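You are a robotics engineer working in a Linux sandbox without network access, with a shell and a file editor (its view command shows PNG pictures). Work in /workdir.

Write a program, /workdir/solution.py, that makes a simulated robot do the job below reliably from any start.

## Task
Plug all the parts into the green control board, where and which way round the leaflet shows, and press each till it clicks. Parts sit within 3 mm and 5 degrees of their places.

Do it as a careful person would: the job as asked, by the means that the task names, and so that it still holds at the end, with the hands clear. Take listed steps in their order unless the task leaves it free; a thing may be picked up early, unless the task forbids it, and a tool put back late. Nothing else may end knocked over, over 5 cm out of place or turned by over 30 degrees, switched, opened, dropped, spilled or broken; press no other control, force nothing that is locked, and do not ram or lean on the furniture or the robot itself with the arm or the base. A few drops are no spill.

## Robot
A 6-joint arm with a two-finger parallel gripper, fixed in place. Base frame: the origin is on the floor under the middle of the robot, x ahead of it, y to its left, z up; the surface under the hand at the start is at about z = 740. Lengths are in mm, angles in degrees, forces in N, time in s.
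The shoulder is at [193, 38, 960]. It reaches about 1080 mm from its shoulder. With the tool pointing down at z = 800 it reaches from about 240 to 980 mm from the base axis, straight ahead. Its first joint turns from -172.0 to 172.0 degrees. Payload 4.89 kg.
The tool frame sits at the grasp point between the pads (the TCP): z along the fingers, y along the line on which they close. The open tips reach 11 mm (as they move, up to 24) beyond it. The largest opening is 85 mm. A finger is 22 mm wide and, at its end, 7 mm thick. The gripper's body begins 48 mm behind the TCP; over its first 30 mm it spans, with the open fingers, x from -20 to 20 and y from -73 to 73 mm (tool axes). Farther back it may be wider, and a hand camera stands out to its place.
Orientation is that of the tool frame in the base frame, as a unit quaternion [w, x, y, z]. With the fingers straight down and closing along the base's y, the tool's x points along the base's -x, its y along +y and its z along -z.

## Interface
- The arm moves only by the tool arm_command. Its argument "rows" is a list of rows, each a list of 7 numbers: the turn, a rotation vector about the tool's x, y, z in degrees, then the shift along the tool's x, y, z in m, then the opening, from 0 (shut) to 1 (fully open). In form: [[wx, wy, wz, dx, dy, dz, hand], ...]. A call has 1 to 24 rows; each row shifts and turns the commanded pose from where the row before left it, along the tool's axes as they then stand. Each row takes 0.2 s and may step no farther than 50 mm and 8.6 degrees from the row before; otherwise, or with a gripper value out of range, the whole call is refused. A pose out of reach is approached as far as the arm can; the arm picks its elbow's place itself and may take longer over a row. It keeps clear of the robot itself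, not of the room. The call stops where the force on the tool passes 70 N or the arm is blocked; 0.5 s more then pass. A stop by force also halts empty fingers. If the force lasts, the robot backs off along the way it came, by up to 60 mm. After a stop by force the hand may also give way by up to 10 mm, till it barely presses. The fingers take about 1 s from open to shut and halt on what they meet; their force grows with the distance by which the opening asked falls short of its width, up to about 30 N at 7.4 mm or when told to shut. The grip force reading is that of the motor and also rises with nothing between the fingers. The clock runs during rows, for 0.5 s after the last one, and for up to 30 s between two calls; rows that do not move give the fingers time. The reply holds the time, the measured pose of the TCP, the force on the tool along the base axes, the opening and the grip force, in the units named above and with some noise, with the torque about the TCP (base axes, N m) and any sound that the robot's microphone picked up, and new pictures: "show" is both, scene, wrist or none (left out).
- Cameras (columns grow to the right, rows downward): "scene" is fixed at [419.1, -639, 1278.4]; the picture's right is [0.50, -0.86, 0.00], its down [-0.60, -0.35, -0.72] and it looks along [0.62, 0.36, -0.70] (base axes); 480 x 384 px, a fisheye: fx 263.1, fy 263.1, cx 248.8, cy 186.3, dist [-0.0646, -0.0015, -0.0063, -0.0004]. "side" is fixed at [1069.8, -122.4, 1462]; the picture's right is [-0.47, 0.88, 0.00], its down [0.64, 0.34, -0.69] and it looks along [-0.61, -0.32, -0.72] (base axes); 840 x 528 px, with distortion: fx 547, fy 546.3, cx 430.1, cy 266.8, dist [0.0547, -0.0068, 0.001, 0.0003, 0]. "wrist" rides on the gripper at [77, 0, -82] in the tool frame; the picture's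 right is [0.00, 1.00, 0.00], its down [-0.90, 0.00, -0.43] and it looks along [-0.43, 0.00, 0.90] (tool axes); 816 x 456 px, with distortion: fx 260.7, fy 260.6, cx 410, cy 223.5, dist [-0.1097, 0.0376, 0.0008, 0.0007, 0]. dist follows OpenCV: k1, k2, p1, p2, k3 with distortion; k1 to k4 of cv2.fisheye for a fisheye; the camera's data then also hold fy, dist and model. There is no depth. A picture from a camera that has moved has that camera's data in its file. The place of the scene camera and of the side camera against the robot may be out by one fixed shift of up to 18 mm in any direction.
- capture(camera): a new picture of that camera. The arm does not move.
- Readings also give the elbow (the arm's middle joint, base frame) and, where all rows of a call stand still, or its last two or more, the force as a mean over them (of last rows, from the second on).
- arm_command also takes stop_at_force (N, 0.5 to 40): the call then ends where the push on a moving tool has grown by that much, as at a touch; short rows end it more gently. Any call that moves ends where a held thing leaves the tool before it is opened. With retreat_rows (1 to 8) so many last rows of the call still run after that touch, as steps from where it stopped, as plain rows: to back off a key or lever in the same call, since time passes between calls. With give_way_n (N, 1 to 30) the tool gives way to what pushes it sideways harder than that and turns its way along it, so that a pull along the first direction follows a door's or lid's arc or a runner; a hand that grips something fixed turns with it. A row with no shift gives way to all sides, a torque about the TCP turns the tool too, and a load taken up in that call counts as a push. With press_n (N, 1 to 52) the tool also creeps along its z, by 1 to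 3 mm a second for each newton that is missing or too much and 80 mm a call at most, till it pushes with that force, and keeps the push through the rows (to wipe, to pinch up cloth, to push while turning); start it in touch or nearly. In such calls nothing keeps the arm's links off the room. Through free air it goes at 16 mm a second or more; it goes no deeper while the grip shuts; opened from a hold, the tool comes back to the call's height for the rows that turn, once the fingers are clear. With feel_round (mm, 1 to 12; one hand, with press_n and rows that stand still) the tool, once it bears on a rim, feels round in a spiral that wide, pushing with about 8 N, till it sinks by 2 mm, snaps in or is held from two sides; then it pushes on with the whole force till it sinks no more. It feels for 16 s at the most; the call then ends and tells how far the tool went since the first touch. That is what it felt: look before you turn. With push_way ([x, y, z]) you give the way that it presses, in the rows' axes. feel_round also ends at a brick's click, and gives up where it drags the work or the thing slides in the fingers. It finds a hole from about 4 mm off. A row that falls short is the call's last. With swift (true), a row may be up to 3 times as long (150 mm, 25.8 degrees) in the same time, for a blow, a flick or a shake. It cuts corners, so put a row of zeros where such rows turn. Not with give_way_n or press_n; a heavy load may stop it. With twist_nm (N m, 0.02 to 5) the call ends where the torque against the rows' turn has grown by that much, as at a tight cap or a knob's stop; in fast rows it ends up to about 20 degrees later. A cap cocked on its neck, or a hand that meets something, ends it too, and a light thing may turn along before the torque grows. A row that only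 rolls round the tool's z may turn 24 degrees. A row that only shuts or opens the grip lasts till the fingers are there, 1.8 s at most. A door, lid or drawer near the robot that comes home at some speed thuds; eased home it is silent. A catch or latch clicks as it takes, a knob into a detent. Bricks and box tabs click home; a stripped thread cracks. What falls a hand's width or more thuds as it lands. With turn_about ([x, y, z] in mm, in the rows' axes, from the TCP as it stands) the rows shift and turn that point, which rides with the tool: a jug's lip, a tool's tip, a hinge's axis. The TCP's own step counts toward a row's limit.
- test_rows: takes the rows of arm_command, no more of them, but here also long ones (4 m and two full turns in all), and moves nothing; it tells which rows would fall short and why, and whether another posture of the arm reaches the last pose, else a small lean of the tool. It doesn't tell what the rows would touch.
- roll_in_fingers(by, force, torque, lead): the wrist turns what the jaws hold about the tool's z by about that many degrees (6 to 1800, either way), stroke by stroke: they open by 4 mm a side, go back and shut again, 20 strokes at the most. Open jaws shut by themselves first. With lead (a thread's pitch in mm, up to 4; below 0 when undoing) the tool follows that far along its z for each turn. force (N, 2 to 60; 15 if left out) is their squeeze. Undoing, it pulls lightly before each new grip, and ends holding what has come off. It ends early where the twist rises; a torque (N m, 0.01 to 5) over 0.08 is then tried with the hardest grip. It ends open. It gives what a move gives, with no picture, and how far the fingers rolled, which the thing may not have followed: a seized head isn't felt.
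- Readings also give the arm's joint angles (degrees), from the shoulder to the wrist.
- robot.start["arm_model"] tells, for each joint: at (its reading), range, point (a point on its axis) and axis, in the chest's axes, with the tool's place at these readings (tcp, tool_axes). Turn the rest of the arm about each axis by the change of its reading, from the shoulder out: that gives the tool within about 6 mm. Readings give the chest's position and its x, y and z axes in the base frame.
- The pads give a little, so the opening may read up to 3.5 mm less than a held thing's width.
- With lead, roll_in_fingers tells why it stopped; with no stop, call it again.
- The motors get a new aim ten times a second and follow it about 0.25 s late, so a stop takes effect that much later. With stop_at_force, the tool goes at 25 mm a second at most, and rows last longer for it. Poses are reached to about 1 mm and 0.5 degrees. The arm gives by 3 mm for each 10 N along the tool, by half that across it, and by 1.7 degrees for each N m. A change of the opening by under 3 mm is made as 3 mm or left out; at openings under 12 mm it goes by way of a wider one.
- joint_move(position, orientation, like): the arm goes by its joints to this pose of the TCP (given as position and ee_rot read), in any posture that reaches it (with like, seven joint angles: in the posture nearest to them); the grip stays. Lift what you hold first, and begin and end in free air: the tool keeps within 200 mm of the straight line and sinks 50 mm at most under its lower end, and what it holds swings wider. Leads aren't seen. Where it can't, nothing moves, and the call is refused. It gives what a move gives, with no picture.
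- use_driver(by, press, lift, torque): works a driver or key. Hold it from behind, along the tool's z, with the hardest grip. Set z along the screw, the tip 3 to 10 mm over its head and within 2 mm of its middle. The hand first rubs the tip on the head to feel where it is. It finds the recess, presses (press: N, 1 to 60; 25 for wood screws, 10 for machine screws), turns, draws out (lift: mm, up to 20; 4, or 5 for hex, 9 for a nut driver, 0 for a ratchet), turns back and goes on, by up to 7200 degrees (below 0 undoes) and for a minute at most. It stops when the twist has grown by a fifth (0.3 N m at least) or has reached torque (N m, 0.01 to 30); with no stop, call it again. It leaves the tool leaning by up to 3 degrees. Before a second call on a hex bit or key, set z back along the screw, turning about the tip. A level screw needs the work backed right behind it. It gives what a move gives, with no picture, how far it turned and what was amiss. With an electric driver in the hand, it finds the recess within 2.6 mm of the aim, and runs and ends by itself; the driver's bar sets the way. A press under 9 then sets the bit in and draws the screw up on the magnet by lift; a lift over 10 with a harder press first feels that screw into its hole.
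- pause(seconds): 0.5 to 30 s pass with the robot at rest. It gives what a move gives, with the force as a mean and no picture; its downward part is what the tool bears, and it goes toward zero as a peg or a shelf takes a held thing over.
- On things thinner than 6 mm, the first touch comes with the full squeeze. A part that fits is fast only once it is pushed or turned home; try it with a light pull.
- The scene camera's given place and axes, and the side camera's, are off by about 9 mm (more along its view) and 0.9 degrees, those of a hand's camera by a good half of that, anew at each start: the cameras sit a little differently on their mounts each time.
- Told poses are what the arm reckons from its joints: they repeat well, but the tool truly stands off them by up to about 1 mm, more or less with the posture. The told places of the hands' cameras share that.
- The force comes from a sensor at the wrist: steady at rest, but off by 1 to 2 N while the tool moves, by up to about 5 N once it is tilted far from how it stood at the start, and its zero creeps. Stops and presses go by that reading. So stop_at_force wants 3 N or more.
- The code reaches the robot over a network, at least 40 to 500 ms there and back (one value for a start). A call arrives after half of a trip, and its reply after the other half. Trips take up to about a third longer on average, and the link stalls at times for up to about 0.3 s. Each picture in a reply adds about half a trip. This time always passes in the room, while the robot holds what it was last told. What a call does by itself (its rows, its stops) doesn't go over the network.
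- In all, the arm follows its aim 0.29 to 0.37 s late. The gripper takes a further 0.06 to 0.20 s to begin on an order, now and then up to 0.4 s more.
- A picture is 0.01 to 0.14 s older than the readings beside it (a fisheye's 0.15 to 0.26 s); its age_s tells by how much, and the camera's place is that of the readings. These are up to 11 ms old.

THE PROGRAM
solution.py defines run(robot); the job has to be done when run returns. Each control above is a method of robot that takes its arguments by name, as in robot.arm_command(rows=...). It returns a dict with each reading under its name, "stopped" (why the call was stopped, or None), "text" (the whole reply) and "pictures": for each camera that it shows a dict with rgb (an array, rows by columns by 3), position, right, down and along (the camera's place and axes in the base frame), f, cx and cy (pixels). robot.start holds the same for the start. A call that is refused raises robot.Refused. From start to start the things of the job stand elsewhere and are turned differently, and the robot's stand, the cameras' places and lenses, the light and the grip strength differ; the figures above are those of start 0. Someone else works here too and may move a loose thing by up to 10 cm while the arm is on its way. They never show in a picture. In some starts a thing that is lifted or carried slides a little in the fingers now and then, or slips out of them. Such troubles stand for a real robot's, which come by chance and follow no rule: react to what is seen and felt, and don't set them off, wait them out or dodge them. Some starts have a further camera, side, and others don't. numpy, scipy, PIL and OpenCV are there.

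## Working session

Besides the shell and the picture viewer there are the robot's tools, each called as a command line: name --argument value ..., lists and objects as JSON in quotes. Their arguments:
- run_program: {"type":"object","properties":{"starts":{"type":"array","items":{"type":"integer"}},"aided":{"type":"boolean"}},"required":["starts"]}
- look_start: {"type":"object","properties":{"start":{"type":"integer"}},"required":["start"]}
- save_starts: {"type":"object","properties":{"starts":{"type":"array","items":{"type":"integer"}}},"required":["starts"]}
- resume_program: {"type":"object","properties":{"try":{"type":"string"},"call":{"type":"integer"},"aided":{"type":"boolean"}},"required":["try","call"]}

Start 0 reads:
time_s: 0.0
position: [305.0, -370.5, 1089.3]
ee_rot: [0.001, 0.001, 1.0, 0.0]
force: [0.0, 0.0, 0.0]
torque: [0.0, 0.0, 0.0]
grip_width: 85.2
grip_force: 0.0
joint angles: [-74.2, -8.9, 0.0, 106.0, 97.1, 89.9, -74.0]
elbow: [49.0, 64.9, 1380.1]
chest position: [0.1, -0.1, 959.9]
chest axes: [[1.0, 0.0, 0.0], [0.0, 1.0, 0.0], [0.0, 0.0, 1.0]]
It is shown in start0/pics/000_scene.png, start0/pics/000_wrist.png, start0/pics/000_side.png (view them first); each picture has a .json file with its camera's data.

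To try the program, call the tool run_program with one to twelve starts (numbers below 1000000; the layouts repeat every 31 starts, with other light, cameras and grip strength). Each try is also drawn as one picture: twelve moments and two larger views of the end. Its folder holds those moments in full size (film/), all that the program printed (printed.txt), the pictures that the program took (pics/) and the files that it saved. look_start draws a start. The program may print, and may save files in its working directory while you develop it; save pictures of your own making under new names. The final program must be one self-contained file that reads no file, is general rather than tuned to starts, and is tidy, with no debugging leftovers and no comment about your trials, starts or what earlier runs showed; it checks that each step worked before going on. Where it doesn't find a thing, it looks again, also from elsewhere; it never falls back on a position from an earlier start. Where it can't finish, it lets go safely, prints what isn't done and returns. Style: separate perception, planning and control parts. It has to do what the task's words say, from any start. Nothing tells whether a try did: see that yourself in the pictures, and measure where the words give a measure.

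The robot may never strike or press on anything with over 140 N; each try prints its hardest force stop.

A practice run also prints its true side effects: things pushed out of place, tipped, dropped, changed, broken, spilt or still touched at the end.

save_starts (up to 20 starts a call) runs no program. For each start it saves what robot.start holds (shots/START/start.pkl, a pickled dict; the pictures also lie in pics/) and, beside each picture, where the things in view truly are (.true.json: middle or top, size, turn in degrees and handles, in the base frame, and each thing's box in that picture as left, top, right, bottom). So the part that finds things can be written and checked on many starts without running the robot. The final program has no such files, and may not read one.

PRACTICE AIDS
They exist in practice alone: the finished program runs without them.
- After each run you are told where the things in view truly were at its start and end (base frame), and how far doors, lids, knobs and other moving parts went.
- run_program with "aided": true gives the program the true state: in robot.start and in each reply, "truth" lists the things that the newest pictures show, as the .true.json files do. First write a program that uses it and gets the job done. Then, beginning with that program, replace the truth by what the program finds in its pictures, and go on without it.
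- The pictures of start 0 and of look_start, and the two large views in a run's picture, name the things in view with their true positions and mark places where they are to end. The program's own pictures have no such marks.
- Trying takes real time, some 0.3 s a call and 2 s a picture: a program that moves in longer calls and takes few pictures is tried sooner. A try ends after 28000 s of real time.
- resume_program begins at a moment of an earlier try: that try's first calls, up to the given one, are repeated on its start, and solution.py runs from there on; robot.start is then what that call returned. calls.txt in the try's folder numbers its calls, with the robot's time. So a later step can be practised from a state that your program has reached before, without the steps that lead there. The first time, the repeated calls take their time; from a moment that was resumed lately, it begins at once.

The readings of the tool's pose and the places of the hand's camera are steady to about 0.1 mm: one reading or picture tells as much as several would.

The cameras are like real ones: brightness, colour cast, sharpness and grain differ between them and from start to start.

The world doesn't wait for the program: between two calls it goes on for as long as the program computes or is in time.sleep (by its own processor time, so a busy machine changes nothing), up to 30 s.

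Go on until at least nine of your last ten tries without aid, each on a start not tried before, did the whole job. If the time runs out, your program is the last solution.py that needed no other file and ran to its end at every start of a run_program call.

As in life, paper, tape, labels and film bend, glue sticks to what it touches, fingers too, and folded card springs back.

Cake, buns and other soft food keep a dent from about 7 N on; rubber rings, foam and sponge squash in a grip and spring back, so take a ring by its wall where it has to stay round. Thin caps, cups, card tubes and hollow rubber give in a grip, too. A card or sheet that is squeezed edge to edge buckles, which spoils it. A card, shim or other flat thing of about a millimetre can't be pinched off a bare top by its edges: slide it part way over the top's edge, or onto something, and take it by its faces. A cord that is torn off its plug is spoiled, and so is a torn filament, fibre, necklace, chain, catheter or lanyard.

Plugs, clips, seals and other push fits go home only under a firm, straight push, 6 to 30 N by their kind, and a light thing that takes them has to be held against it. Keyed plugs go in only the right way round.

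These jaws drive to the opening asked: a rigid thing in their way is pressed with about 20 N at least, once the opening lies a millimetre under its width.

```bash
cd /workdir; ls -laR . | head -50; cat start0/pics/*.json; nproc; free -g; python3 -c "import cv2, scipy, numpy; print(cv2.__version__, scipy.__version__, numpy.__version__)"; pip list 2>/dev/null
```

```text
.:
total 16
drwxr-xr-x  4 agent agent 4096 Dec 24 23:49 .
drwxr-xr-x 22 root  root  4096 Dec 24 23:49 ..
drwxr-xr-x  2 agent agent 4096 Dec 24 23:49 pics
drwxr-xr-x  3 agent agent 4096 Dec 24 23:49 start0

./pics:
total 8
drwxr-xr-x 2 agent agent 4096 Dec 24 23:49 .
drwxr-xr-x 4 agent agent 4096 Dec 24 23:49 ..

./start0:
total 12
drwxr-xr-x 3 agent agent 4096 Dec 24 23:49 .
drwxr-xr-x 4 agent agent 4096 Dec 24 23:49 ..
drwxr-xr-x 2 agent agent 4096 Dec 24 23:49 pics

./start0/pics:
total 1688
drwxr-xr-x 2 agent agent   4096 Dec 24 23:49 .
drwxr-xr-x 3 agent agent   4096 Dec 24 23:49 ..
-rw-r--r-- 1 agent agent    273 Jan  1  1970 000_scene.json
-rw-r--r-- 1 agent agent 289759 Jan  1  1970 000_scene.png
-rw-r--r-- 1 agent agent    275 Jan  1  1970 000_side.json
-rw-r--r-- 1 agent agent 787023 Jan  1  1970 000_side.png
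-rw-r--r-- 1 agent agent    270 Jan  1  1970 000_wrist.json
-rw-r--r-- 1 agent agent 623006 Jan  1  1970 000_wrist.png
{"position": [419.1, -639.0, 1278.4], "right": [0.5017, -0.865, 0.0], "down": [-0.6035, -0.35, -0.7164], "along": [0.6197, 0.3594, -0.6977], "f": 263.1, "cx": 248.8, "cy": 186.3, "fy": 263.1, "dist": [-0.0646, -0.0015, -0.0063, -0.0004], "model": "fisheye", "age_s": 0.211}{"position": [1069.8, -122.4, 1462.0], "right": [-0.4659, 0.8848, 0.0], "down": [0.6408, 0.3374, -0.6895], "along": [-0.6101, -0.3213, -0.7242], "f": 547.0, "cx": 430.1, "cy": 266.8, "fy": 546.3, "dist": [0.0547, -0.0068, 0.001, 0.0003, 0], "model": "radial", "age_s": 0.032}{"position": [227.3, -370.6, 1171.4], "right": [0.0021, 1.0, 0.0003], "down": [0.902, -0.002, 0.4317], "along": [0.4317, -0.0006, -0.902], "f": 260.7, "cx": 410.0, "cy": 223.5, "fy": 260.6, "dist": [-0.1097, 0.0376, 0.0008, 0.0007, 0], "model": "radial", "age_s": 0.034}2
               total        used        free      shared  buff/cache   available
Mem:               3           0           3           0           0           3
Swap:              0           0           0
4.12.0 1.16.1 2.3.5
```

View /workdir/start0/pics/000_scene.png

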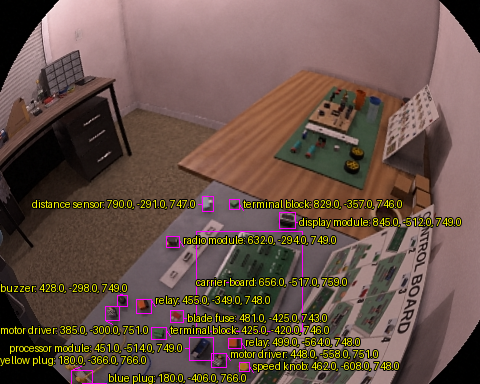

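View /workdir/start0/pics/000_wrist.png

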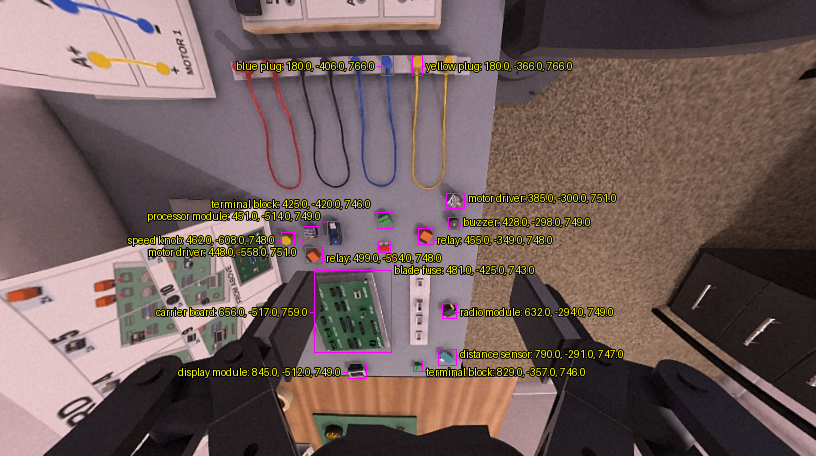

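View /workdir/start0/pics/000_side.png

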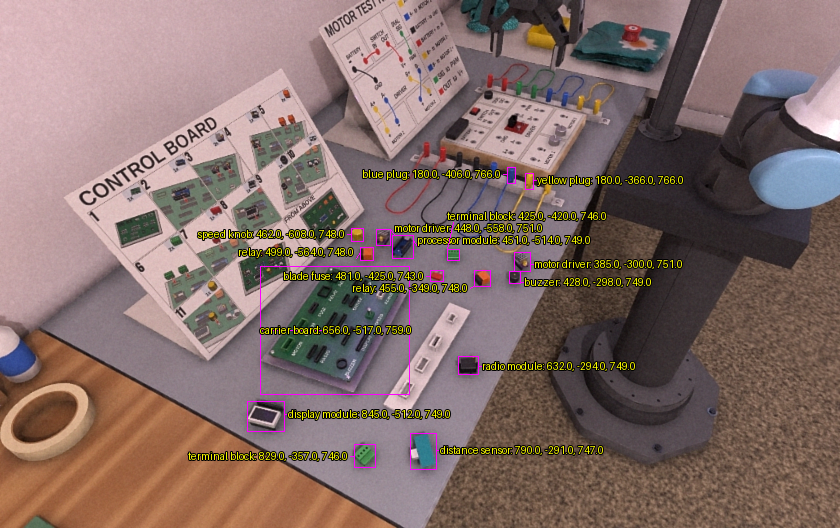

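save_starts --starts '[0,1,2,3,4,5,6,7,8,9,10,11,12,13,14,15]'

```text
shots/0: start.pkl, pics/000_scene.true.json, pics/000_wrist.true.json, pics/000_side.true.json
shots/1: start.pkl, pics/000_scene.true.json, pics/000_wrist.true.json, pics/000_side.true.json
shots/2: start.pkl, pics/000_scene.true.json, pics/000_wrist.true.json, pics/000_side.true.json
shots/3: start.pkl, pics/000_scene.true.json, pics/000_wrist.true.json, pics/000_side.true.json
shots/4: start.pkl, pics/000_scene.true.json, pics/000_wrist.true.json, pics/000_side.true.json
shots/5: start.pkl, pics/000_scene.true.json, pics/000_wrist.true.json, pics/000_side.true.json
shots/6: start.pkl, pics/000_scene.true.json, pics/000_wrist.true.json, pics/000_side.true.json
shots/7: start.pkl, pics/000_scene.true.json, pics/000_wrist.true.json, pics/000_side.true.json
shots/8: start.pkl, pics/000_scene.true.json, pics/000_wrist.true.json, pics/000_side.true.json
shots/9: start.pkl, pics/000_scene.true.json, pics/000_wrist.true.json, pics/000_side.true.json
shots/10: start.pkl, pics/000_scene.true.json, pics/000_wrist.true.json, pics/000_side.true.json
shots/11: start.pkl, pics/000_scene.true.json, pics/000_wrist.true.json, pics/000_side.true.json
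shots/12: start.pkl, pics/000_scene.true.json, pics/000_wrist.true.json, pics/000_side.true.json
shots/13: start.pkl, pics/000_scene.true.json, pics/000_wrist.true.json, pics/000_side.true.json
shots/14: start.pkl, pics/000_scene.true.json, pics/000_wrist.true.json, pics/000_side.true.json
shots/15: start.pkl, pics/000_scene.true.json, pics/000_wrist.true.json, pics/000_side.true.json
```

look_start --start 1

```text
time_s: 0.0
position: [435.8, -368.8, 1060.4]
ee_rot: [0.0, 0.0, 1.0, 0.0]
force: [0.0, 0.0, 0.0]
torque: [0.0, 0.0, 0.0]
grip_width: 85.2
grip_force: 0.0
joint angles: [-59.2, 3.5, 0.0, 98.6, 102.1, 90.0, -59.2]
elbow: [79.0, -18.9, 1384.3]
chest position: [0.0, -0.1, 960.0]
chest axes: [[1.0, 0.0, 0.0], [0.0, 1.0, 0.0], [0.0, 0.0, 1.0]]
pictures: runs/002_start1/pics/000_scene.png, runs/002_start1/pics/000_wrist.png, runs/002_start1/pics/000_side.png
```

```bash
cd /workdir; ls -R shots/0 runs; for c in scene wrist side; do echo $c; cat shots/0/pics/000_$c.true.json; echo; done; python3 -c "
import pickle
d=pickle.load(open('shots/0/start.pkl','rb'))
for k,v in d.items():
    if k=='pictures':
        for c,p in v.items(): print(c,{a:(b if a!='rgb' else b.shape) for a,b in p.items()})
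    else: print(k,v)
"
```

```text
runs:
002_start1

runs/002_start1:
pics

runs/002_start1/pics:
000_scene.json
000_scene.png
000_side.json
000_side.png
000_wrist.json
000_wrist.png

shots/0:
pics
start.pkl

shots/0/pics:
000_scene.json
000_scene.png
000_scene.true.json
000_side.json
000_side.png
000_side.true.json
000_wrist.json
000_wrist.png
000_wrist.true.json
scene
{"time_s": 0.0, "things": [{"name": "carrier board", "centre": [656.0, -517.0, 759.0], "size": [220.0, 160.0, 38.0], "yaw": -173.0, "tilt": 0, "foot_top_z": [740.0, 778.0], "box": [196, 231, 302, 331]}, {"name": "processor module", "centre": [451.0, -514.0, 749.0], "size": [48.0, 20.0, 18.0], "yaw": 1.0, "tilt": 0, "foot_top_z": [740.0, 758.0], "box": [189, 337, 213, 360]}, {"name": "motor driver", "centre": [385.0, -300.0, 751.0], "size": [24.0, 18.0, 21.0], "yaw": 58.0, "tilt": 0, "foot_top_z": [740.0, 761.0], "box": [105, 306, 119, 320]}, {"name": "motor driver", "centre": [448.0, -558.0, 751.0], "size": [24.0, 18.0, 21.0], "yaw": 5.0, "tilt": 0, "foot_top_z": [740.0, 761.0], "box": [211, 353, 226, 367]}, {"name": "radio module", "centre": [632.0, -294.0, 749.0], "size": [30.0, 18.0, 26.0], "yaw": -60.0, "tilt": 91, "foot_top_z": [740.0, 758.0], "box": [166, 236, 179, 247]}, {"name": "relay", "centre": [499.0, -564.0, 748.0], "size": [19.0, 16.0, 22.0], "yaw": -149.0, "tilt": 90, "foot_top_z": [740.0, 755.0], "box": [228, 338, 241, 348]}, {"name": "relay", "centre": [455.0, -349.0, 748.0], "size": [19.0, 16.0, 22.0], "yaw": -121.0, "tilt": 90, "foot_top_z": [740.0, 755.0], "box": [136, 299, 151, 313]}, {"name": "terminal block", "centre": [425.0, -420.0, 746.0], "size": [21.0, 13.0, 20.0], "yaw": -64.0, "tilt": 90, "foot_top_z": [740.0, 753.0], "box": [151, 327, 166, 339]}, {"name": "terminal block",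 "centre": [829.0, -357.0, 746.0], "size": [21.0, 13.0, 20.0], "yaw": -14.0, "tilt": 90, "foot_top_z": [740.0, 753.0], "box": [229, 199, 239, 209]}, {"name": "blade fuse", "centre": [481.0, -425.0, 743.0], "size": [19.0, 5.0, 20.0], "yaw": 94.0, "tilt": 90, "foot_top_z": [740.0, 745.0], "box": [170, 310, 183, 322]}, {"name": "display module", "centre": [845.0, -512.0, 749.0], "size": [40.0, 30.0, 18.0], "yaw": 103.0, "tilt": 0, "foot_top_z": [740.0, 758.0], "box": [279, 212, 295, 228]}, {"name": "buzzer", "centre": [428.0, -298.0, 749.0], "size": [19.0, 19.0, 17.0], "yaw": 80.0, "tilt": 0, "foot_top_z": [740.0, 757.0], "box": [117, 295, 127, 306]}, {"name": "distance sensor", "centre": [790.0, -291.0, 747.0], "size": [45.0, 14.0, 29.0], "yaw": -137.0, "tilt": 90, "foot_top_z": [740.0, 754.0], "box": [202, 196, 213, 211]}, {"name": "speed knob", "centre": [462.0, -608.0, 748.0], "size": [19.0, 19.0, 17.0], "yaw": -5.0, "tilt": 0, "foot_top_z": [740.0, 757.0], "box": [239, 362, 249, 371]}, {"name": "yellow plug", "centre": [180.0, -366.0, 766.0], "size": [13.0, 13.0, 47.0], "yaw": 0.0, "tilt": 0, "foot_top_z": [743.0, 790.0], "box": [71, 370, 92, 388]}, {"name": "blue plug", "centre": [180.0, -406.0, 766.0], "size": [13.0, 13.0, 47.0], "yaw": 0.0, "tilt": 0, "foot_top_z": [743.0, 790.0], "box": [82, 383, 104, 401]}]}
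wrist
{"time_s": 0.0, "things": [{"name": "carrier board", "centre": [656.0, -517.0, 759.0], "size": [220.0, 160.0, 38.0], "yaw": -173.0, "tilt": 0, "foot_top_z": [740.0, 778.0], "box": [314, 270, 391, 352]}, {"name": "processor module", "centre": [451.0, -514.0, 749.0], "size": [48.0, 20.0, 18.0], "yaw": 1.0, "tilt": 0, "foot_top_z": [740.0, 758.0], "box": [327, 221, 343, 245]}, {"name": "motor driver", "centre": [385.0, -300.0, 751.0], "size": [24.0, 18.0, 21.0], "yaw": 58.0, "tilt": 0, "foot_top_z": [740.0, 761.0], "box": [446, 193, 464, 208]}, {"name": "motor driver", "centre": [448.0, -558.0, 751.0], "size": [24.0, 18.0, 21.0], "yaw": 5.0, "tilt": 0, "foot_top_z": [740.0, 761.0], "box": [303, 226, 319, 239]}, {"name": "radio module", "centre": [632.0, -294.0, 749.0], "size": [30.0, 18.0, 26.0], "yaw": -60.0, "tilt": 91, "foot_top_z": [740.0, 758.0], "box": [442, 303, 456, 318]}, {"name": "relay", "centre": [499.0, -564.0, 748.0], "size": [19.0, 16.0, 22.0], "yaw": -149.0, "tilt": 90, "foot_top_z": [740.0, 755.0], "box": [305, 247, 322, 263]}, {"name": "relay", "centre": [455.0, -349.0, 748.0], "size": [19.0, 16.0, 22.0], "yaw": -121.0, "tilt": 90, "foot_top_z": [740.0, 755.0], "box": [418, 228, 433, 244]}, {"name": "terminal block", "centre": [425.0, -420.0, 746.0], "size": [21.0, 13.0, 20.0], "yaw": -64.0, "tilt": 90, "foot_top_z": [740.0, 753.0], "box": [377, 212, 393, 228]}, {"name": "terminal block", "centre": [829.0, -357.0, 746.0], "size": [21.0, 13.0, 20.0], "yaw": -14.0, "tilt": 90, "foot_top_z": [740.0, 753.0], "box": [413, 361, 422, 371]}, {"name": "blade fuse", "centre": [481.0, -425.0, 743.0], "size": [19.0, 5.0, 20.0], "yaw": 94.0, "tilt": 90, "foot_top_z": [740.0, 745.0], "box": [378, 241, 390, 252]}, {"name": "display module", "centre": [845.0, -512.0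, 749.0], "size": [40.0, 30.0, 18.0], "yaw": 103.0, "tilt": 0, "foot_top_z": [740.0, 758.0], "box": [347, 363, 366, 378]}, {"name": "buzzer", "centre": [428.0, -298.0, 749.0], "size": [19.0, 19.0, 17.0], "yaw": 80.0, "tilt": 0, "foot_top_z": [740.0, 757.0], "box": [448, 217, 459, 229]}, {"name": "distance sensor", "centre": [790.0, -291.0, 747.0], "size": [45.0, 14.0, 29.0], "yaw": -137.0, "tilt": 90, "foot_top_z": [740.0, 754.0], "box": [438, 349, 456, 365]}, {"name": "speed knob", "centre": [462.0, -608.0, 748.0], "size": [19.0, 19.0, 17.0], "yaw": -5.0, "tilt": 0, "foot_top_z": [740.0, 757.0], "box": [281, 232, 294, 245]}, {"name": "yellow plug", "centre": [180.0, -366.0, 766.0], "size": [13.0, 13.0, 47.0], "yaw": 0.0, "tilt": 0, "foot_top_z": [743.0, 790.0], "box": [412, 55, 422, 75]}, {"name": "blue plug", "centre": [180.0, -406.0, 766.0], "size": [13.0, 13.0, 47.0], "yaw": 0.0, "tilt": 0, "foot_top_z": [743.0, 790.0], "box": [381, 55, 393, 75]}]}
side
{"time_s": 0.0, "things": [{"name": "carrier board", "centre": [656.0, -517.0, 759.0], "size": [220.0, 160.0, 38.0], "yaw": -173.0, "tilt": 0, "foot_top_z": [740.0, 778.0], "box": [260, 266, 409, 394]}, {"name": "processor module", "centre": [451.0, -514.0, 749.0], "size": [48.0, 20.0, 18.0], "yaw": 1.0, "tilt": 0, "foot_top_z": [740.0, 758.0], "box": [392, 235, 413, 258]}, {"name": "motor driver", "centre": [385.0, -300.0, 751.0], "size": [24.0, 18.0, 21.0], "yaw": 58.0, "tilt": 0, "foot_top_z": [740.0, 761.0], "box": [514, 252, 530, 271]}, {"name": "motor driver", "centre": [448.0, -558.0, 751.0], "size": [24.0, 18.0, 21.0], "yaw": 5.0, "tilt": 0, "foot_top_z": [740.0, 761.0], "box": [376, 229, 390, 245]}, {"name": "radio module", "centre": [632.0, -294.0, 749.0], "size": [30.0, 18.0, 26.0], "yaw": -60.0, "tilt": 91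, "foot_top_z": [740.0, 758.0], "box": [458, 356, 478, 374]}, {"name": "relay", "centre": [499.0, -564.0, 748.0], "size": [19.0, 16.0, 22.0], "yaw": -149.0, "tilt": 90, "foot_top_z": [740.0, 755.0], "box": [360, 247, 373, 260]}, {"name": "relay", "centre": [455.0, -349.0, 748.0], "size": [19.0, 16.0, 22.0], "yaw": -121.0, "tilt": 90, "foot_top_z": [740.0, 755.0], "box": [474, 270, 490, 286]}, {"name": "terminal block", "centre": [425.0, -420.0, 746.0], "size": [21.0, 13.0, 20.0], "yaw": -64.0, "tilt": 90, "foot_top_z": [740.0, 753.0], "box": [447, 249, 459, 260]}, {"name": "terminal block", "centre": [829.0, -357.0, 746.0], "size": [21.0, 13.0, 20.0], "yaw": -14.0, "tilt": 90, "foot_top_z": [740.0, 753.0], "box": [354, 444, 375, 467]}, {"name": "blade fuse", "centre": [481.0, -425.0, 743.0], "size": [19.0, 5.0, 20.0], "yaw": 94.0, "tilt": 90, "foot_top_z": [740.0, 745.0], "box": [430, 270, 443, 281]}, {"name": "display module", "centre": [845.0, -512.0, 749.0], "size": [40.0, 30.0, 18.0], "yaw": 103.0, "tilt": 0, "foot_top_z": [740.0, 758.0], "box": [247, 401, 284, 431]}, {"name": "buzzer", "centre": [428.0, -298.0, 749.0], "size": [19.0, 19.0, 17.0], "yaw": 80.0, "tilt": 0, "foot_top_z": [740.0, 757.0], "box": [509, 271, 520, 283]}, {"name": "distance sensor", "centre": [790.0, -291.0, 747.0], "size": [45.0, 14.0, 29.0], "yaw": -137.0, "tilt": 90, "foot_top_z": [740.0, 754.0], "box": [410, 433, 436, 469]}, {"name": "speed knob", "centre": [462.0, -608.0, 748.0], "size": [19.0, 19.0, 17.0], "yaw": -5.0, "tilt": 0, "foot_top_z": [740.0, 757.0], "box": [351, 228, 363, 241]}, {"name": "yellow plug", "centre": [180.0, -366.0, 766.0], "size": [13.0, 13.0, 47.0], "yaw": 0.0, "tilt": 0, "foot_top_z": [743.0, 790.0], "box": [525, 173, 533, 189]}, {"name": "blue plug", "centre":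 [180.0, -406.0, 766.0], "size": [13.0, 13.0, 47.0], "yaw": 0.0, "tilt": 0, "foot_top_z": [743.0, 790.0], "box": [507, 167, 515, 183]}]}
stopped None
text time_s: 0.0
position: [305.0, -370.5, 1089.3]
ee_rot: [0.001, 0.001, 1.0, 0.0]
force: [0.0, 0.0, 0.0]
torque: [0.0, 0.0, 0.0]
grip_width: 85.2
grip_force: 0.0
joint angles: [-74.2, -8.9, 0.0, 106.0, 97.1, 89.9, -74.0]
elbow: [49.0, 64.9, 1380.1]
chest position: [0.1, -0.1, 959.9]
chest axes: [[1.0, 0.0, 0.0], [0.0, 1.0, 0.0], [0.0, 0.0, 1.0]]
time_s 0.0
position [305.0, -370.5, 1089.3]
ee_rot [0.001, 0.001, 1.0, 0.0]
force [0.0, 0.0, 0.0]
torque [0.0, 0.0, 0.0]
grip_width 85.2
grip_force 0.0
joint angles [-74.2, -8.9, 0.0, 106.0, 97.1, 89.9, -74.0]
elbow [49.0, 64.9, 1380.1]
chest position [0.1, -0.1, 959.9]
chest axes [[1.0, 0.0, 0.0], [0.0, 1.0, 0.0], [0.0, 0.0, 1.0]]
scene {'position': array([ 419.1, -639. , 1278.4]), 'right': array([ 0.5017, -0.865 ,  0.    ]), 'down': array([-0.6035, -0.35  , -0.7164]), 'along': array([ 0.6197,  0.3594, -0.6977]), 'f': 263.1, 'cx': 248.8, 'cy': 186.3, 'fy': 263.1, 'dist': array([-0.0646, -0.0015, -0.0063, -0.0004]), 'model': 'fisheye', 'age_s': 0.211, 'rgb': (384, 480, 3)}
wrist {'position': array([ 227.3, -370.6, 1171.4]), 'right': array([2.1e-03, 1.0e+00, 3.0e-04]), 'down': array([ 0.902 , -0.002 ,  0.4317]), 'along': array([ 4.317e-01, -6.000e-04, -9.020e-01]), 'f': 260.7, 'cx': 410.0, 'cy': 223.5, 'fy': 260.6, 'dist': array([-0.1097,  0.0376,  0.0008,  0.0007,  0.    ]), 'model': 'radial', 'age_s': 0.034, 'rgb': (456, 816, 3)}
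side {'position': array([1069.8, -122.4, 1462. ]), 'right': array([-0.4659,  0.8848,  0.    ]), 'down': array([ 0.6408,  0.3374, -0.6895]), 'along': array([-0.6101, -0.3213, -0.7242]), 'f': 547.0, 'cx': 430.1, 'cy': 266.8, 'fy': 546.3, 'dist': array([ 0.0547, -0.0068,  0.001 ,  0.0003,  0.    ]), 'model': 'radial', 'age_s': 0.032, 'rgb': (528, 840, 3)}
arm_model {'at': [-74.16, -8.93, 0.0, 106.03, 97.13, 89.91, -74.02], 'range': [[-170.0, 170.0], [-95.0, 112.0], [0.0, 0.0], [2.0, 164.0], [-66.0, 273.0], [-170.0, 170.0], [-175.0, 175.0]], 'point': [[60.0, 0.0, 0.0], [192.8, 37.7, 0.0], [192.8, 37.7, 0.0], [48.7, 65.4, 419.8], [154.9, -308.8, 371.4], [277.1, -274.2, 371.4], [304.5, -370.4, 271.4]], 'axis': [[0.0, 0.0, 1.0], [0.962, 0.273, 0.0], [0.0, 0.0, 0.0], [0.962, 0.273, 0.0], [-0.962, -0.273, 0.0], [-0.273, 0.962, -0.0006], [0.0017, -0.0001, -1.0]], 'slides': [False, False, False, False, False, False, False], 'tcp': [304.8, -370.4, 129.4], 'tool_axes': [[-1.0, 0.0024, -0.0017], [0.0024, 1.0, -0.0001], [0.0017, -0.0001, -1.0]]}
```

View /workdir/shots/0/pics/000_side.png

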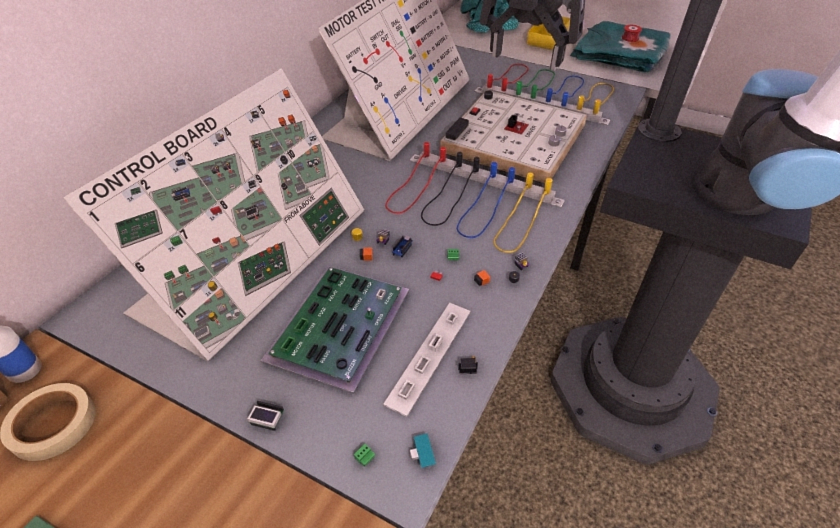

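View /workdir/runs/002_start1/pics/000_side.png

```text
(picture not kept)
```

```bash
cd /workdir; cat > /workdir/truthlist.py <<'E'
import json,glob,sys
def things(s):
    out={}
    for f in glob.glob(f'shots/{s}/pics/*.true.json'):
        for t in json.load(open(f))['things']:
            out[(t['name'],tuple(t['centre']))]=t
    return sorted(out.values(),key=lambda t:t['name'])
if __name__=='__main__':
    for s in sys.argv[1:]:
        print('==',s)
        for t in things(s):
            print('  ',t['name'],t['centre'],t['size'],t['yaw'],t['tilt'],t['foot_top_z'],{k:v for k,v in t.items() if k not in('name','centre','size','yaw','tilt','foot_top_z','box')})
E
python3 truthlist.py 1 2 3 4 5 6 7
```

```text
== 1
   blade fuse [561.0, -307.0, 743.0] [19.0, 5.0, 20.0] 81.0 90 [740.0, 745.0] {}
   buzzer [515.0, -288.0, 749.0] [19.0, 19.0, 17.0] -6.0 0 [740.0, 757.0] {}
   carrier board [600.0, -492.0, 759.0] [220.0, 160.0, 38.0] -179.0 0 [740.0, 778.0] {}
   display module [778.0, -395.0, 749.0] [40.0, 30.0, 18.0] 180.0 0 [740.0, 758.0] {}
   distance sensor [628.0, -336.0, 749.0] [45.0, 14.0, 29.0] 49.0 83 [738.0, 761.0] {}
   motor driver [418.0, -616.0, 751.0] [24.0, 18.0, 21.0] 49.0 0 [740.0, 761.0] {}
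   motor driver [451.0, -423.0, 751.0] [24.0, 18.0, 21.0] -32.0 0 [740.0, 761.0] {}
   parts holder [581.0, -369.0, 748.0] [220.0, 40.0, 16.0] -180.0 0 [740.0, 755.0] {}
   processor module [768.0, -605.0, 749.0] [48.0, 20.0, 18.0] -46.0 0 [740.0, 758.0] {}
   radio module [747.0, -305.0, 749.0] [30.0, 18.0, 26.0] 104.0 91 [740.0, 758.0] {}
   relay [699.0, -615.0, 748.0] [19.0, 16.0, 22.0] 177.0 90 [740.0, 755.0] {}
   relay [391.0, -427.0, 748.0] [19.0, 16.0, 22.0] -79.0 90 [740.0, 755.0] {}
   speed knob [426.0, -566.0, 748.0] [19.0, 19.0, 17.0] -103.0 0 [740.0, 757.0] {}
   terminal block [790.0, -457.0, 746.0] [21.0, 13.0, 20.0] -144.0 90 [740.0, 753.0] {}
   terminal block [373.0, -366.0, 746.0] [21.0, 13.0, 20.0] 162.0 90 [740.0, 753.0] {}Traceback (most recent call last):
  File "/workdir/truthlist.py", line 12, in <module>
    print('  ',t['name'],t['centre'],t['size'],t['yaw'],t['tilt'],t['foot_top_z'],{k:v for k,v in t.items() if k not in('name','centre','size','yaw','tilt','foot_top_z','box')})
                                     ~^^^^^^^^
KeyError: 'size'
```

```bash
cd /workdir; python3 -c "
import cv2,numpy as np
ims=[cv2.resize(cv2.imread(f'shots/{s}/pics/000_side.png'),(630,396)) for s in range(2,11)]
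cv2.imwrite('pics/m.png',np.vstack([np.hstack(ims[i*3:i*3+3]) for i in range(3)]))
"
```

```text
(no output)
```

View /workdir/pics/m.png

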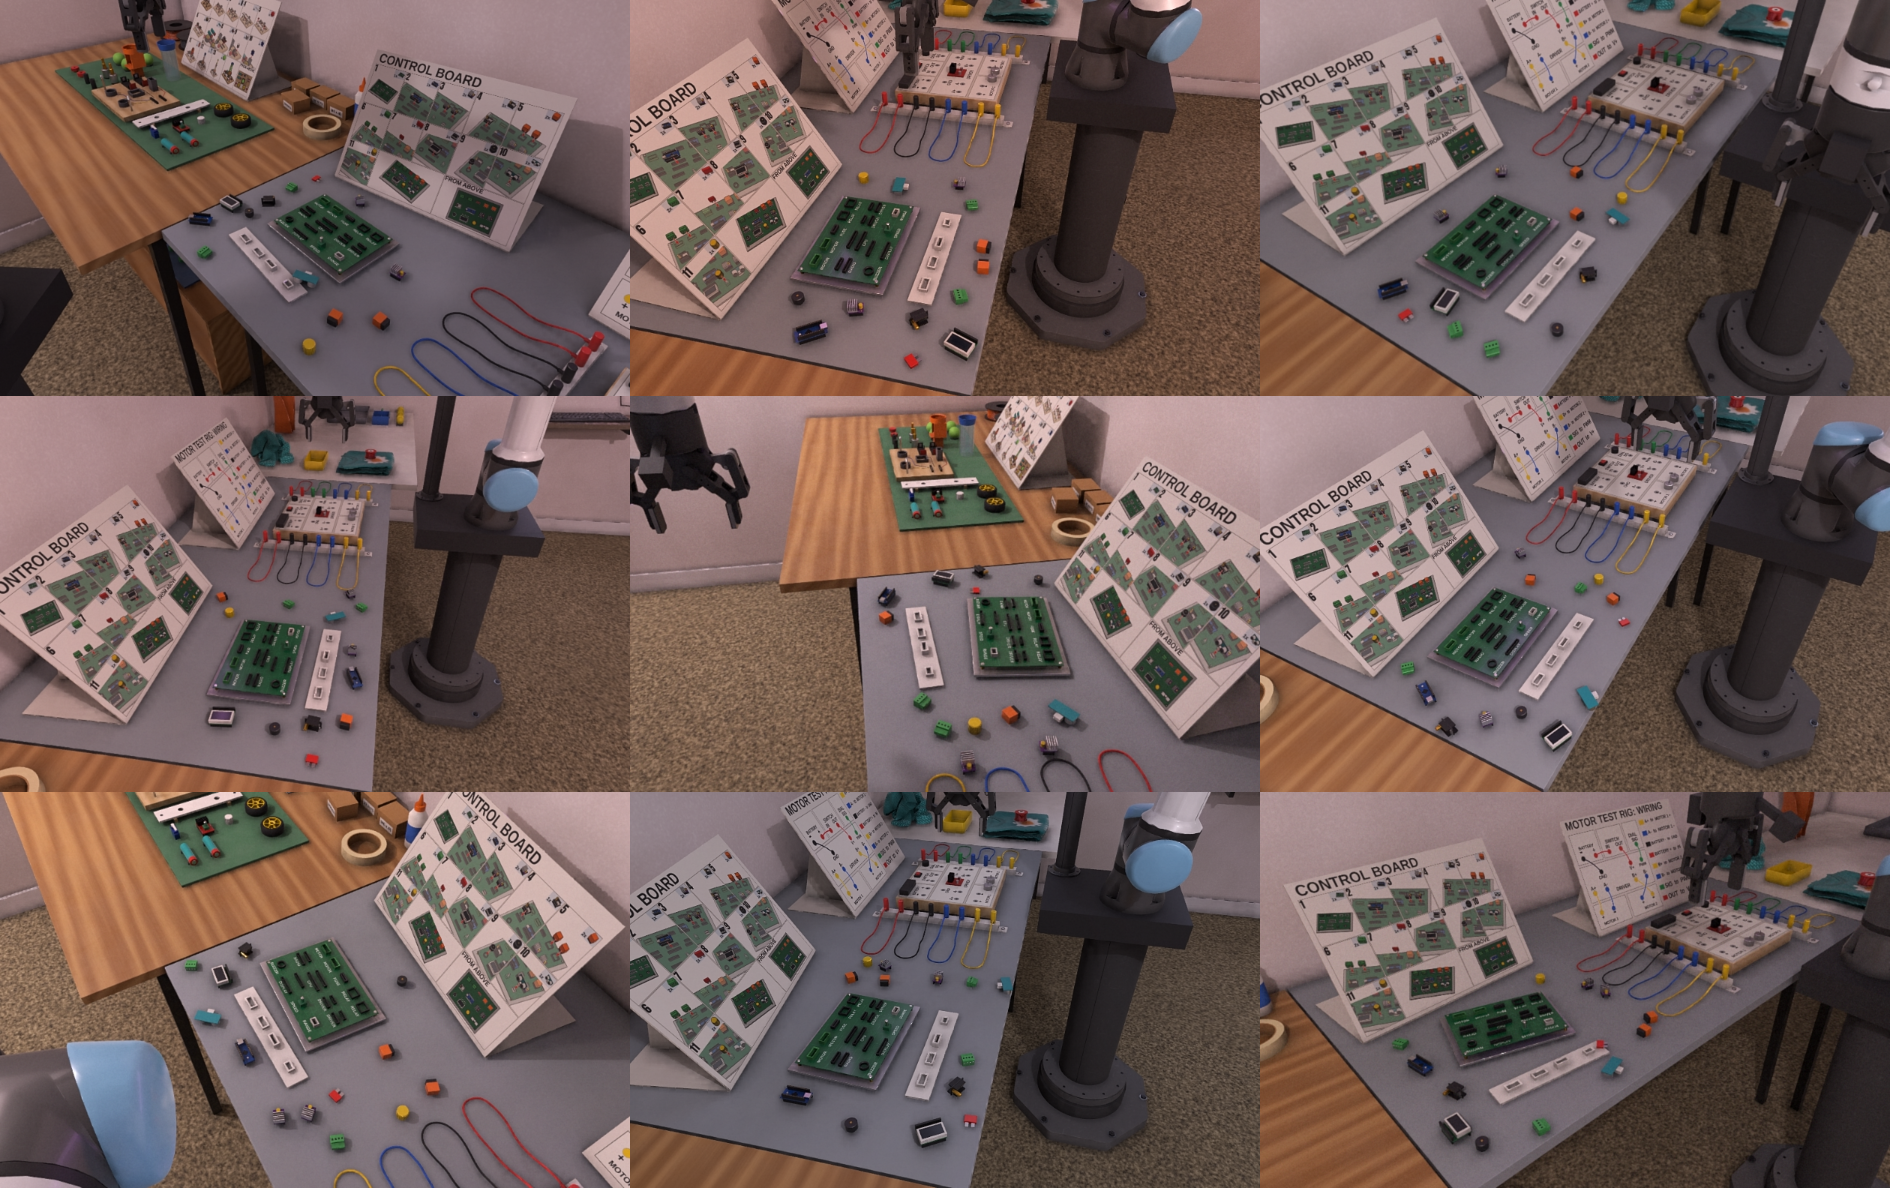

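save_starts --starts '[16,17,18,19,20,21,22,23,24,25,26,27,28,29,30]'

```text
shots/16: start.pkl, pics/000_scene.true.json, pics/000_wrist.true.json, pics/000_side.true.json
shots/17: start.pkl, pics/000_scene.true.json, pics/000_wrist.true.json, pics/000_side.true.json
shots/18: start.pkl, pics/000_scene.true.json, pics/000_wrist.true.json, pics/000_side.true.json
shots/19: start.pkl, pics/000_scene.true.json, pics/000_wrist.true.json, pics/000_side.true.json
shots/20: start.pkl, pics/000_scene.true.json, pics/000_wrist.true.json, pics/000_side.true.json
shots/21: start.pkl, pics/000_scene.true.json, pics/000_wrist.true.json, pics/000_side.true.json
shots/22: start.pkl, pics/000_scene.true.json, pics/000_wrist.true.json, pics/000_side.true.json
shots/23: start.pkl, pics/000_scene.true.json, pics/000_wrist.true.json, pics/000_side.true.json
shots/24: start.pkl, pics/000_scene.true.json, pics/000_wrist.true.json, pics/000_side.true.json
shots/25: start.pkl, pics/000_scene.true.json, pics/000_wrist.true.json, pics/000_side.true.json
shots/26: start.pkl, pics/000_scene.true.json, pics/000_wrist.true.json, pics/000_side.true.json
shots/27: start.pkl, pics/000_scene.true.json, pics/000_wrist.true.json, pics/000_side.true.json
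shots/28: start.pkl, pics/000_scene.true.json, pics/000_wrist.true.json, pics/000_side.true.json
shots/29: start.pkl, pics/000_scene.true.json, pics/000_wrist.true.json, pics/000_side.true.json
shots/30: start.pkl, pics/000_scene.true.json, pics/000_wrist.true.json, pics/000_side.true.json
```

```bash
cd /workdir; cat > /workdir/truthlist.py <<'E'
import json,glob,sys
def things(s):
    out={}
    for f in glob.glob(f'shots/{s}/pics/*.true.json'):
        for t in json.load(open(f))['things']:
            if 'size' in t: out[(t['name'],tuple(t['centre']))]=t
    return sorted(out.values(),key=lambda t:t['name'])
if __name__=='__main__':
    for s in sys.argv[1:]:
        print('==',s)
        for t in things(s):
            print('  ',t['name'],t['centre'],t['size'],t['yaw'],t['tilt'],t['foot_top_z'],{k:v for k,v in t.items() if k not in('name','centre','size','yaw','tilt','foot_top_z','box')})
E
python3 - <<'E'
from truthlist import *
import collections,pickle,numpy as np
by=collections.defaultdict(list)
for s in range(31):
    for t in things(s): by[t['name']].append((s,t))
for n,l in by.items():
    c=np.array([t['centre'] for s,t in l])
    print(n,len(l),l[0][1]['size'],'range',c.min(0),c.max(0))
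    print('    tilts',collections.Counter((t['tilt'],tuple(t['foot_top_z'])) for s,t in l).most_common())
for s in range(31):
    d=pickle.load(open(f'shots/{s}/start.pkl','rb'))
    b=[t for t in things(s) if t['name'] in('carrier board','parts holder')]
    print(s,d['position'],d['ee_rot'],d['chest position'],list(d['pictures']),[(t['centre'],t['yaw']) for t in b],len([t for t in things(s)]))
E
```

```text
blade fuse 31 [19.0, 5.0, 20.0] range [ 286. -712.  743.] [901. 849. 748.]
    tilts [((90, (740.0, 745.0)), 30), ((90, (745.0, 750.0)), 1)]
blue plug 6 [13.0, 13.0, 47.0] range [ 180. -496.  766.] [ 280. -406.  766.]
    tilts [((0, (743.0, 790.0)), 6)]
buzzer 31 [19.0, 19.0, 17.0] range [ 246. -672.  749.] [951. 867. 749.]
    tilts [((0, (740.0, 757.0)), 31)]
carrier board 31 [220.0, 160.0, 38.0] range [ 442. -596.  759.] [778. 673. 759.]
    tilts [((0, (740.0, 778.0)), 31)]
display module 31 [40.0, 30.0, 18.0] range [ 225. -652.  749.] [972. 880. 749.]
    tilts [((0, (740.0, 758.0)), 31)]
distance sensor 31 [45.0, 14.0, 29.0] range [ 235. -594.  747.] [825. 614. 749.]
    tilts [((90, (740.0, 754.0)), 29), ((83, (738.0, 761.0)), 1), ((80, (737.0, 761.0)), 1)]
motor driver 62 [24.0, 18.0, 21.0] range [ 223. -638.  751.] [826. 786. 751.]
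    tilts [((0, (740.0, 761.0)), 62)]
processor module 31 [48.0, 20.0, 18.0] range [ 242. -650.  749.] [953. 850. 749.]
    tilts [((0, (740.0, 758.0)), 31)]
radio module 31 [30.0, 18.0, 26.0] range [ 233. -705.  749.] [957. 842. 749.]
    tilts [((91, (740.0, 758.0)), 31)]
relay 62 [19.0, 16.0, 22.0] range [ 221. -715.  748.] [821. 786. 748.]
    tilts [((90, (740.0, 755.0)), 62)]
speed knob 31 [19.0, 19.0, 17.0] range [ 286. -713.  748.] [769. 822. 748.]
    tilts [((0, (740.0, 757.0)), 31)]
terminal block 62 [21.0, 13.0, 20.0] range [ 218. -720.  746.] [955. 846. 751.]
    tilts [((90, (740.0, 753.0)), 57), ((90, (745.0, 758.0)), 4), ((83, (739.0, 760.0)), 1)]
yellow plug 8 [13.0, 13.0, 47.0] range [ 180. -416.  766.] [ 280. -326.  766.]
    tilts [((0, (743.0, 790.0)), 8)]
parts holder 9 [220.0, 40.0, 16.0] range [ 306. -456.  748.] [690. 689. 748.]
    tilts [((0, (740.0, 755.0)), 9)]
lithium cell 3 [65.0, 18.0, 18.0] range [177. 406. 757.] [656. 648. 757.]
    tilts [((0, (748.0, 766.0)), 3)]
motor test rig 1 [260.0, 260.0, 57.0] range [ 105. -516.  768.] [ 105. -516.  768.]
    tilts [((0, (740.0, 797.0)), 1)]
red plug 2 [13.0, 13.0, 47.0] range [516. 130. 766.] [556. 130. 766.]
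    tilts [((0, (743.0, 790.0)), 2)]
0 [305.0, -370.5, 1089.3] [0.001, 0.001, 1.0, 0.0] [0.1, -0.1, 959.9] ['scene', 'wrist', 'side'] [([656.0, -517.0, 759.0], -173.0)] 16
1 [435.8, -368.8, 1060.4] [0.0, 0.0, 1.0, 0.0] [0.0, -0.1, 960.0] ['scene', 'wrist', 'side'] [([600.0, -492.0, 759.0], -179.0), ([581.0, -369.0, 748.0], -180.0)] 15
2 [248.6, 480.7, 1071.2] [0.0, -0.001, 1.0, -0.001] [0.1, 0.1, 960.0] ['scene', 'wrist', 'side'] [([605.0, 308.0, 759.0], -45.0)] 16
3 [356.0, 519.9, 1050.8] [0.0, 0.0, 1.0, 0.0] [0.1, 0.1, 960.1] ['scene', 'wrist', 'side'] [([446.0, 640.0, 759.0], -90.0), ([306.0, 640.0, 748.0], -90.0)] 15
4 [560.5, 5.1, 1041.1] [0.0, 0.0, 1.0, 0.0] [-0.1, -0.2, 959.9] ['scene', 'wrist', 'side'] [([590.0, -496.0, 759.0], -180.0)] 14
5 [142.5, -487.6, 1038.6] [0.0, 0.0, 1.0, 0.0] [0.1, -0.0, 960.0] ['scene', 'wrist', 'side'] [([690.0, -534.0, 759.0], -179.0)] 16
6 [469.4, -105.4, 1020.3] [0.001, -0.001, 1.0, 0.0] [-0.1, -0.2, 959.9] ['scene', 'wrist', 'side'] [([488.0, -574.0, 759.0], 171.0), ([490.0, -406.0, 748.0], -180.0)] 15
7 [434.3, -263.7, 1089.5] [0.0, 0.0, 1.0, 0.0] [0.1, 0.0, 960.0] ['scene', 'wrist', 'side'] [([653.0, -491.0, 759.0], -179.0)] 14
8 [558.5, -45.1, 1048.2] [-0.001, 0.001, 1.0, 0.001] [0.1, -0.1, 960.1] ['scene', 'wrist', 'side'] [([778.0, -482.0, 759.0], 176.0)] 14
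9 [204.5, -408.0, 993.2] [0.0, -0.001, 1.0, 0.002] [0.1, -0.1, 960.0] ['scene', 'wrist', 'side'] [([638.0, -498.0, 759.0], 177.0)] 16
10 [158.7, 500.4, 1060.7] [0.0, 0.0, 1.0, 0.0] [-0.1, 0.0, 960.1] ['scene', 'wrist', 'side'] [([464.0, 673.0, 759.0], -106.0), ([307.0, 689.0, 748.0], -96.0)] 15
11 [25.6, -484.3, 1033.1] [0.0, 0.001, 1.0, -0.001] [0.1, -0.1, 960.1] ['scene', 'wrist', 'side'] [([740.0, -570.0, 759.0], 176.0)] 16
12 [461.4, -44.2, 1045.4] [0.001, -0.001, 1.0, -0.001] [-0.1, 0.1, 960.2] ['scene', 'wrist', 'side'] [([627.0, -482.0, 759.0], -178.0)] 14
13 [312.6, 392.9, 1022.4] [0.0, -0.001, 1.0, 0.0] [-0.1, -0.1, 960.2] ['scene', 'wrist', 'side'] [([459.0, 665.0, 759.0], -79.0)] 14
14 [570.5, -249.2, 1035.4] [0.0, 0.0, 1.0, 0.0] [-0.2, 0.0, 960.0] ['scene', 'wrist', 'side'] [([690.0, -596.0, 759.0], -180.0), ([690.0, -456.0, 748.0], -180.0)] 15
15 [370.5, -327.6, 1014.9] [0.001, -0.001, 1.0, 0.0] [-0.0, -0.1, 959.9] ['scene', 'wrist', 'side'] [([760.0, -482.0, 759.0], 180.0)] 16
16 [569.1, -179.9, 1013.0] [0.0, 0.0, 1.0, 0.0] [0.0, -0.1, 959.9] ['scene', 'wrist', 'side'] [([690.0, -496.0, 759.0], -180.0), ([690.0, -356.0, 748.0], -180.0)] 15
17 [445.3, -261.7, 986.9] [0.0, 0.0, 1.0, 0.0] [0.0, 0.0, 960.1] ['scene', 'wrist', 'side'] [([540.0, -593.0, 759.0], -177.0), ([590.0, -456.0, 748.0], -180.0)] 15
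18 [422.1, -320.8, 993.8] [0.0, 0.0, 1.0, 0.0] [0.0, -0.0, 959.9] ['scene', 'wrist', 'side'] [([738.0, -503.0, 759.0], 174.0)] 15
19 [296.2, -515.6, 990.9] [0.0, -0.001, 1.0, 0.0] [0.0, -0.1, 960.0] ['scene', 'wrist', 'side'] [([482.0, -545.0, 759.0], -178.0)] 14
20 [555.1, 77.8, 989.4] [-0.001, -0.001, 1.0, 0.001] [-0.0, -0.0, 960.1] ['scene', 'wrist', 'side'] [([746.0, -110.0, 759.0], -90.0), ([616.0, -176.0, 748.0], -93.0)] 16
21 [508.4, -58.1, 996.1] [0.0, 0.0, 1.0, 0.0] [-0.0, -0.2, 960.1] ['scene', 'wrist', 'side'] [([724.0, -480.0, 759.0], -179.0)] 15
22 [-50.9, 547.1, 1027.9] [0.0, 0.0, 1.0, 0.0] [0.1, -0.1, 960.1] ['scene', 'wrist', 'side'] [([446.0, 640.0, 759.0], -90.0)] 14
23 [374.4, -245.6, 986.7] [0.0, 0.0, 1.0, 0.0] [-0.1, -0.1, 960.0] ['scene', 'wrist', 'side'] [([752.0, -527.0, 759.0], -177.0)] 15
24 [269.0, -378.6, 992.2] [0.0, 0.001, 1.0, 0.001] [0.0, 0.1, 960.1] ['scene', 'wrist', 'side'] [([634.0, -530.0, 759.0], 176.0)] 16
25 [604.5, -187.4, 1008.5] [0.0, 0.0, 1.0, 0.0] [0.1, -0.0, 960.0] ['scene', 'wrist', 'side'] [([583.0, -492.0, 759.0], -177.0), ([578.0, -354.0, 748.0], 177.0)] 15
26 [413.8, 393.0, 1039.2] [0.0, 0.0, 1.0, 0.0] [0.0, -0.0, 960.0] ['scene', 'wrist', 'side'] [([475.0, 589.0, 759.0], -89.0)] 14
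27 [596.4, 136.2, 1037.6] [-0.001, 0.0, 1.0, 0.0] [-0.2, 0.0, 959.9] ['scene', 'wrist', 'side'] [([772.0, -511.0, 759.0], -88.0)] 14
28 [544.9, 130.7, 1043.7] [0.0, -0.001, 1.0, 0.0] [-0.0, 0.1, 960.0] ['scene', 'wrist', 'side'] [([442.0, 629.0, 759.0], -95.0)] 16
29 [475.4, -129.6, 1054.6] [0.0, 0.0, 1.0, 0.0] [-0.2, -0.0, 960.0] ['scene', 'wrist', 'side'] [([640.0, -596.0, 759.0], -180.0)] 14
30 [328.7, -526.9, 1061.4] [0.0, 0.0, 1.0, 0.0] [-0.0, -0.1, 960.1] ['scene', 'wrist', 'side'] [([590.0, -596.0, 759.0], -180.0)] 14
```

```bash
cd /workdir; python3 -c "
import cv2,numpy as np
ims=[cv2.resize(cv2.imread(f'shots/{s}/pics/000_wrist.png'),(480,268)) for s in range(0,31)]
ims.append(ims[0]*0)
cv2.imwrite('pics/m.png',np.vstack([np.hstack(ims[i*4:i*4+4]) for i in range(4)]))
cv2.imwrite('pics/m2.png',np.vstack([np.hstack(ims[i*4:i*4+4]) for i in range(4,8)]))
ims=[cv2.resize(cv2.imread(f'shots/{s}/pics/000_scene.png'),(240,192)) for s in range(0,31)]
ims.append(ims[0]*0)
cv2.imwrite('pics/m3.png',np.vstack([np.hstack(ims[i*8:i*8+8]) for i in range(4)]))
"
```

```text
(no output)
```

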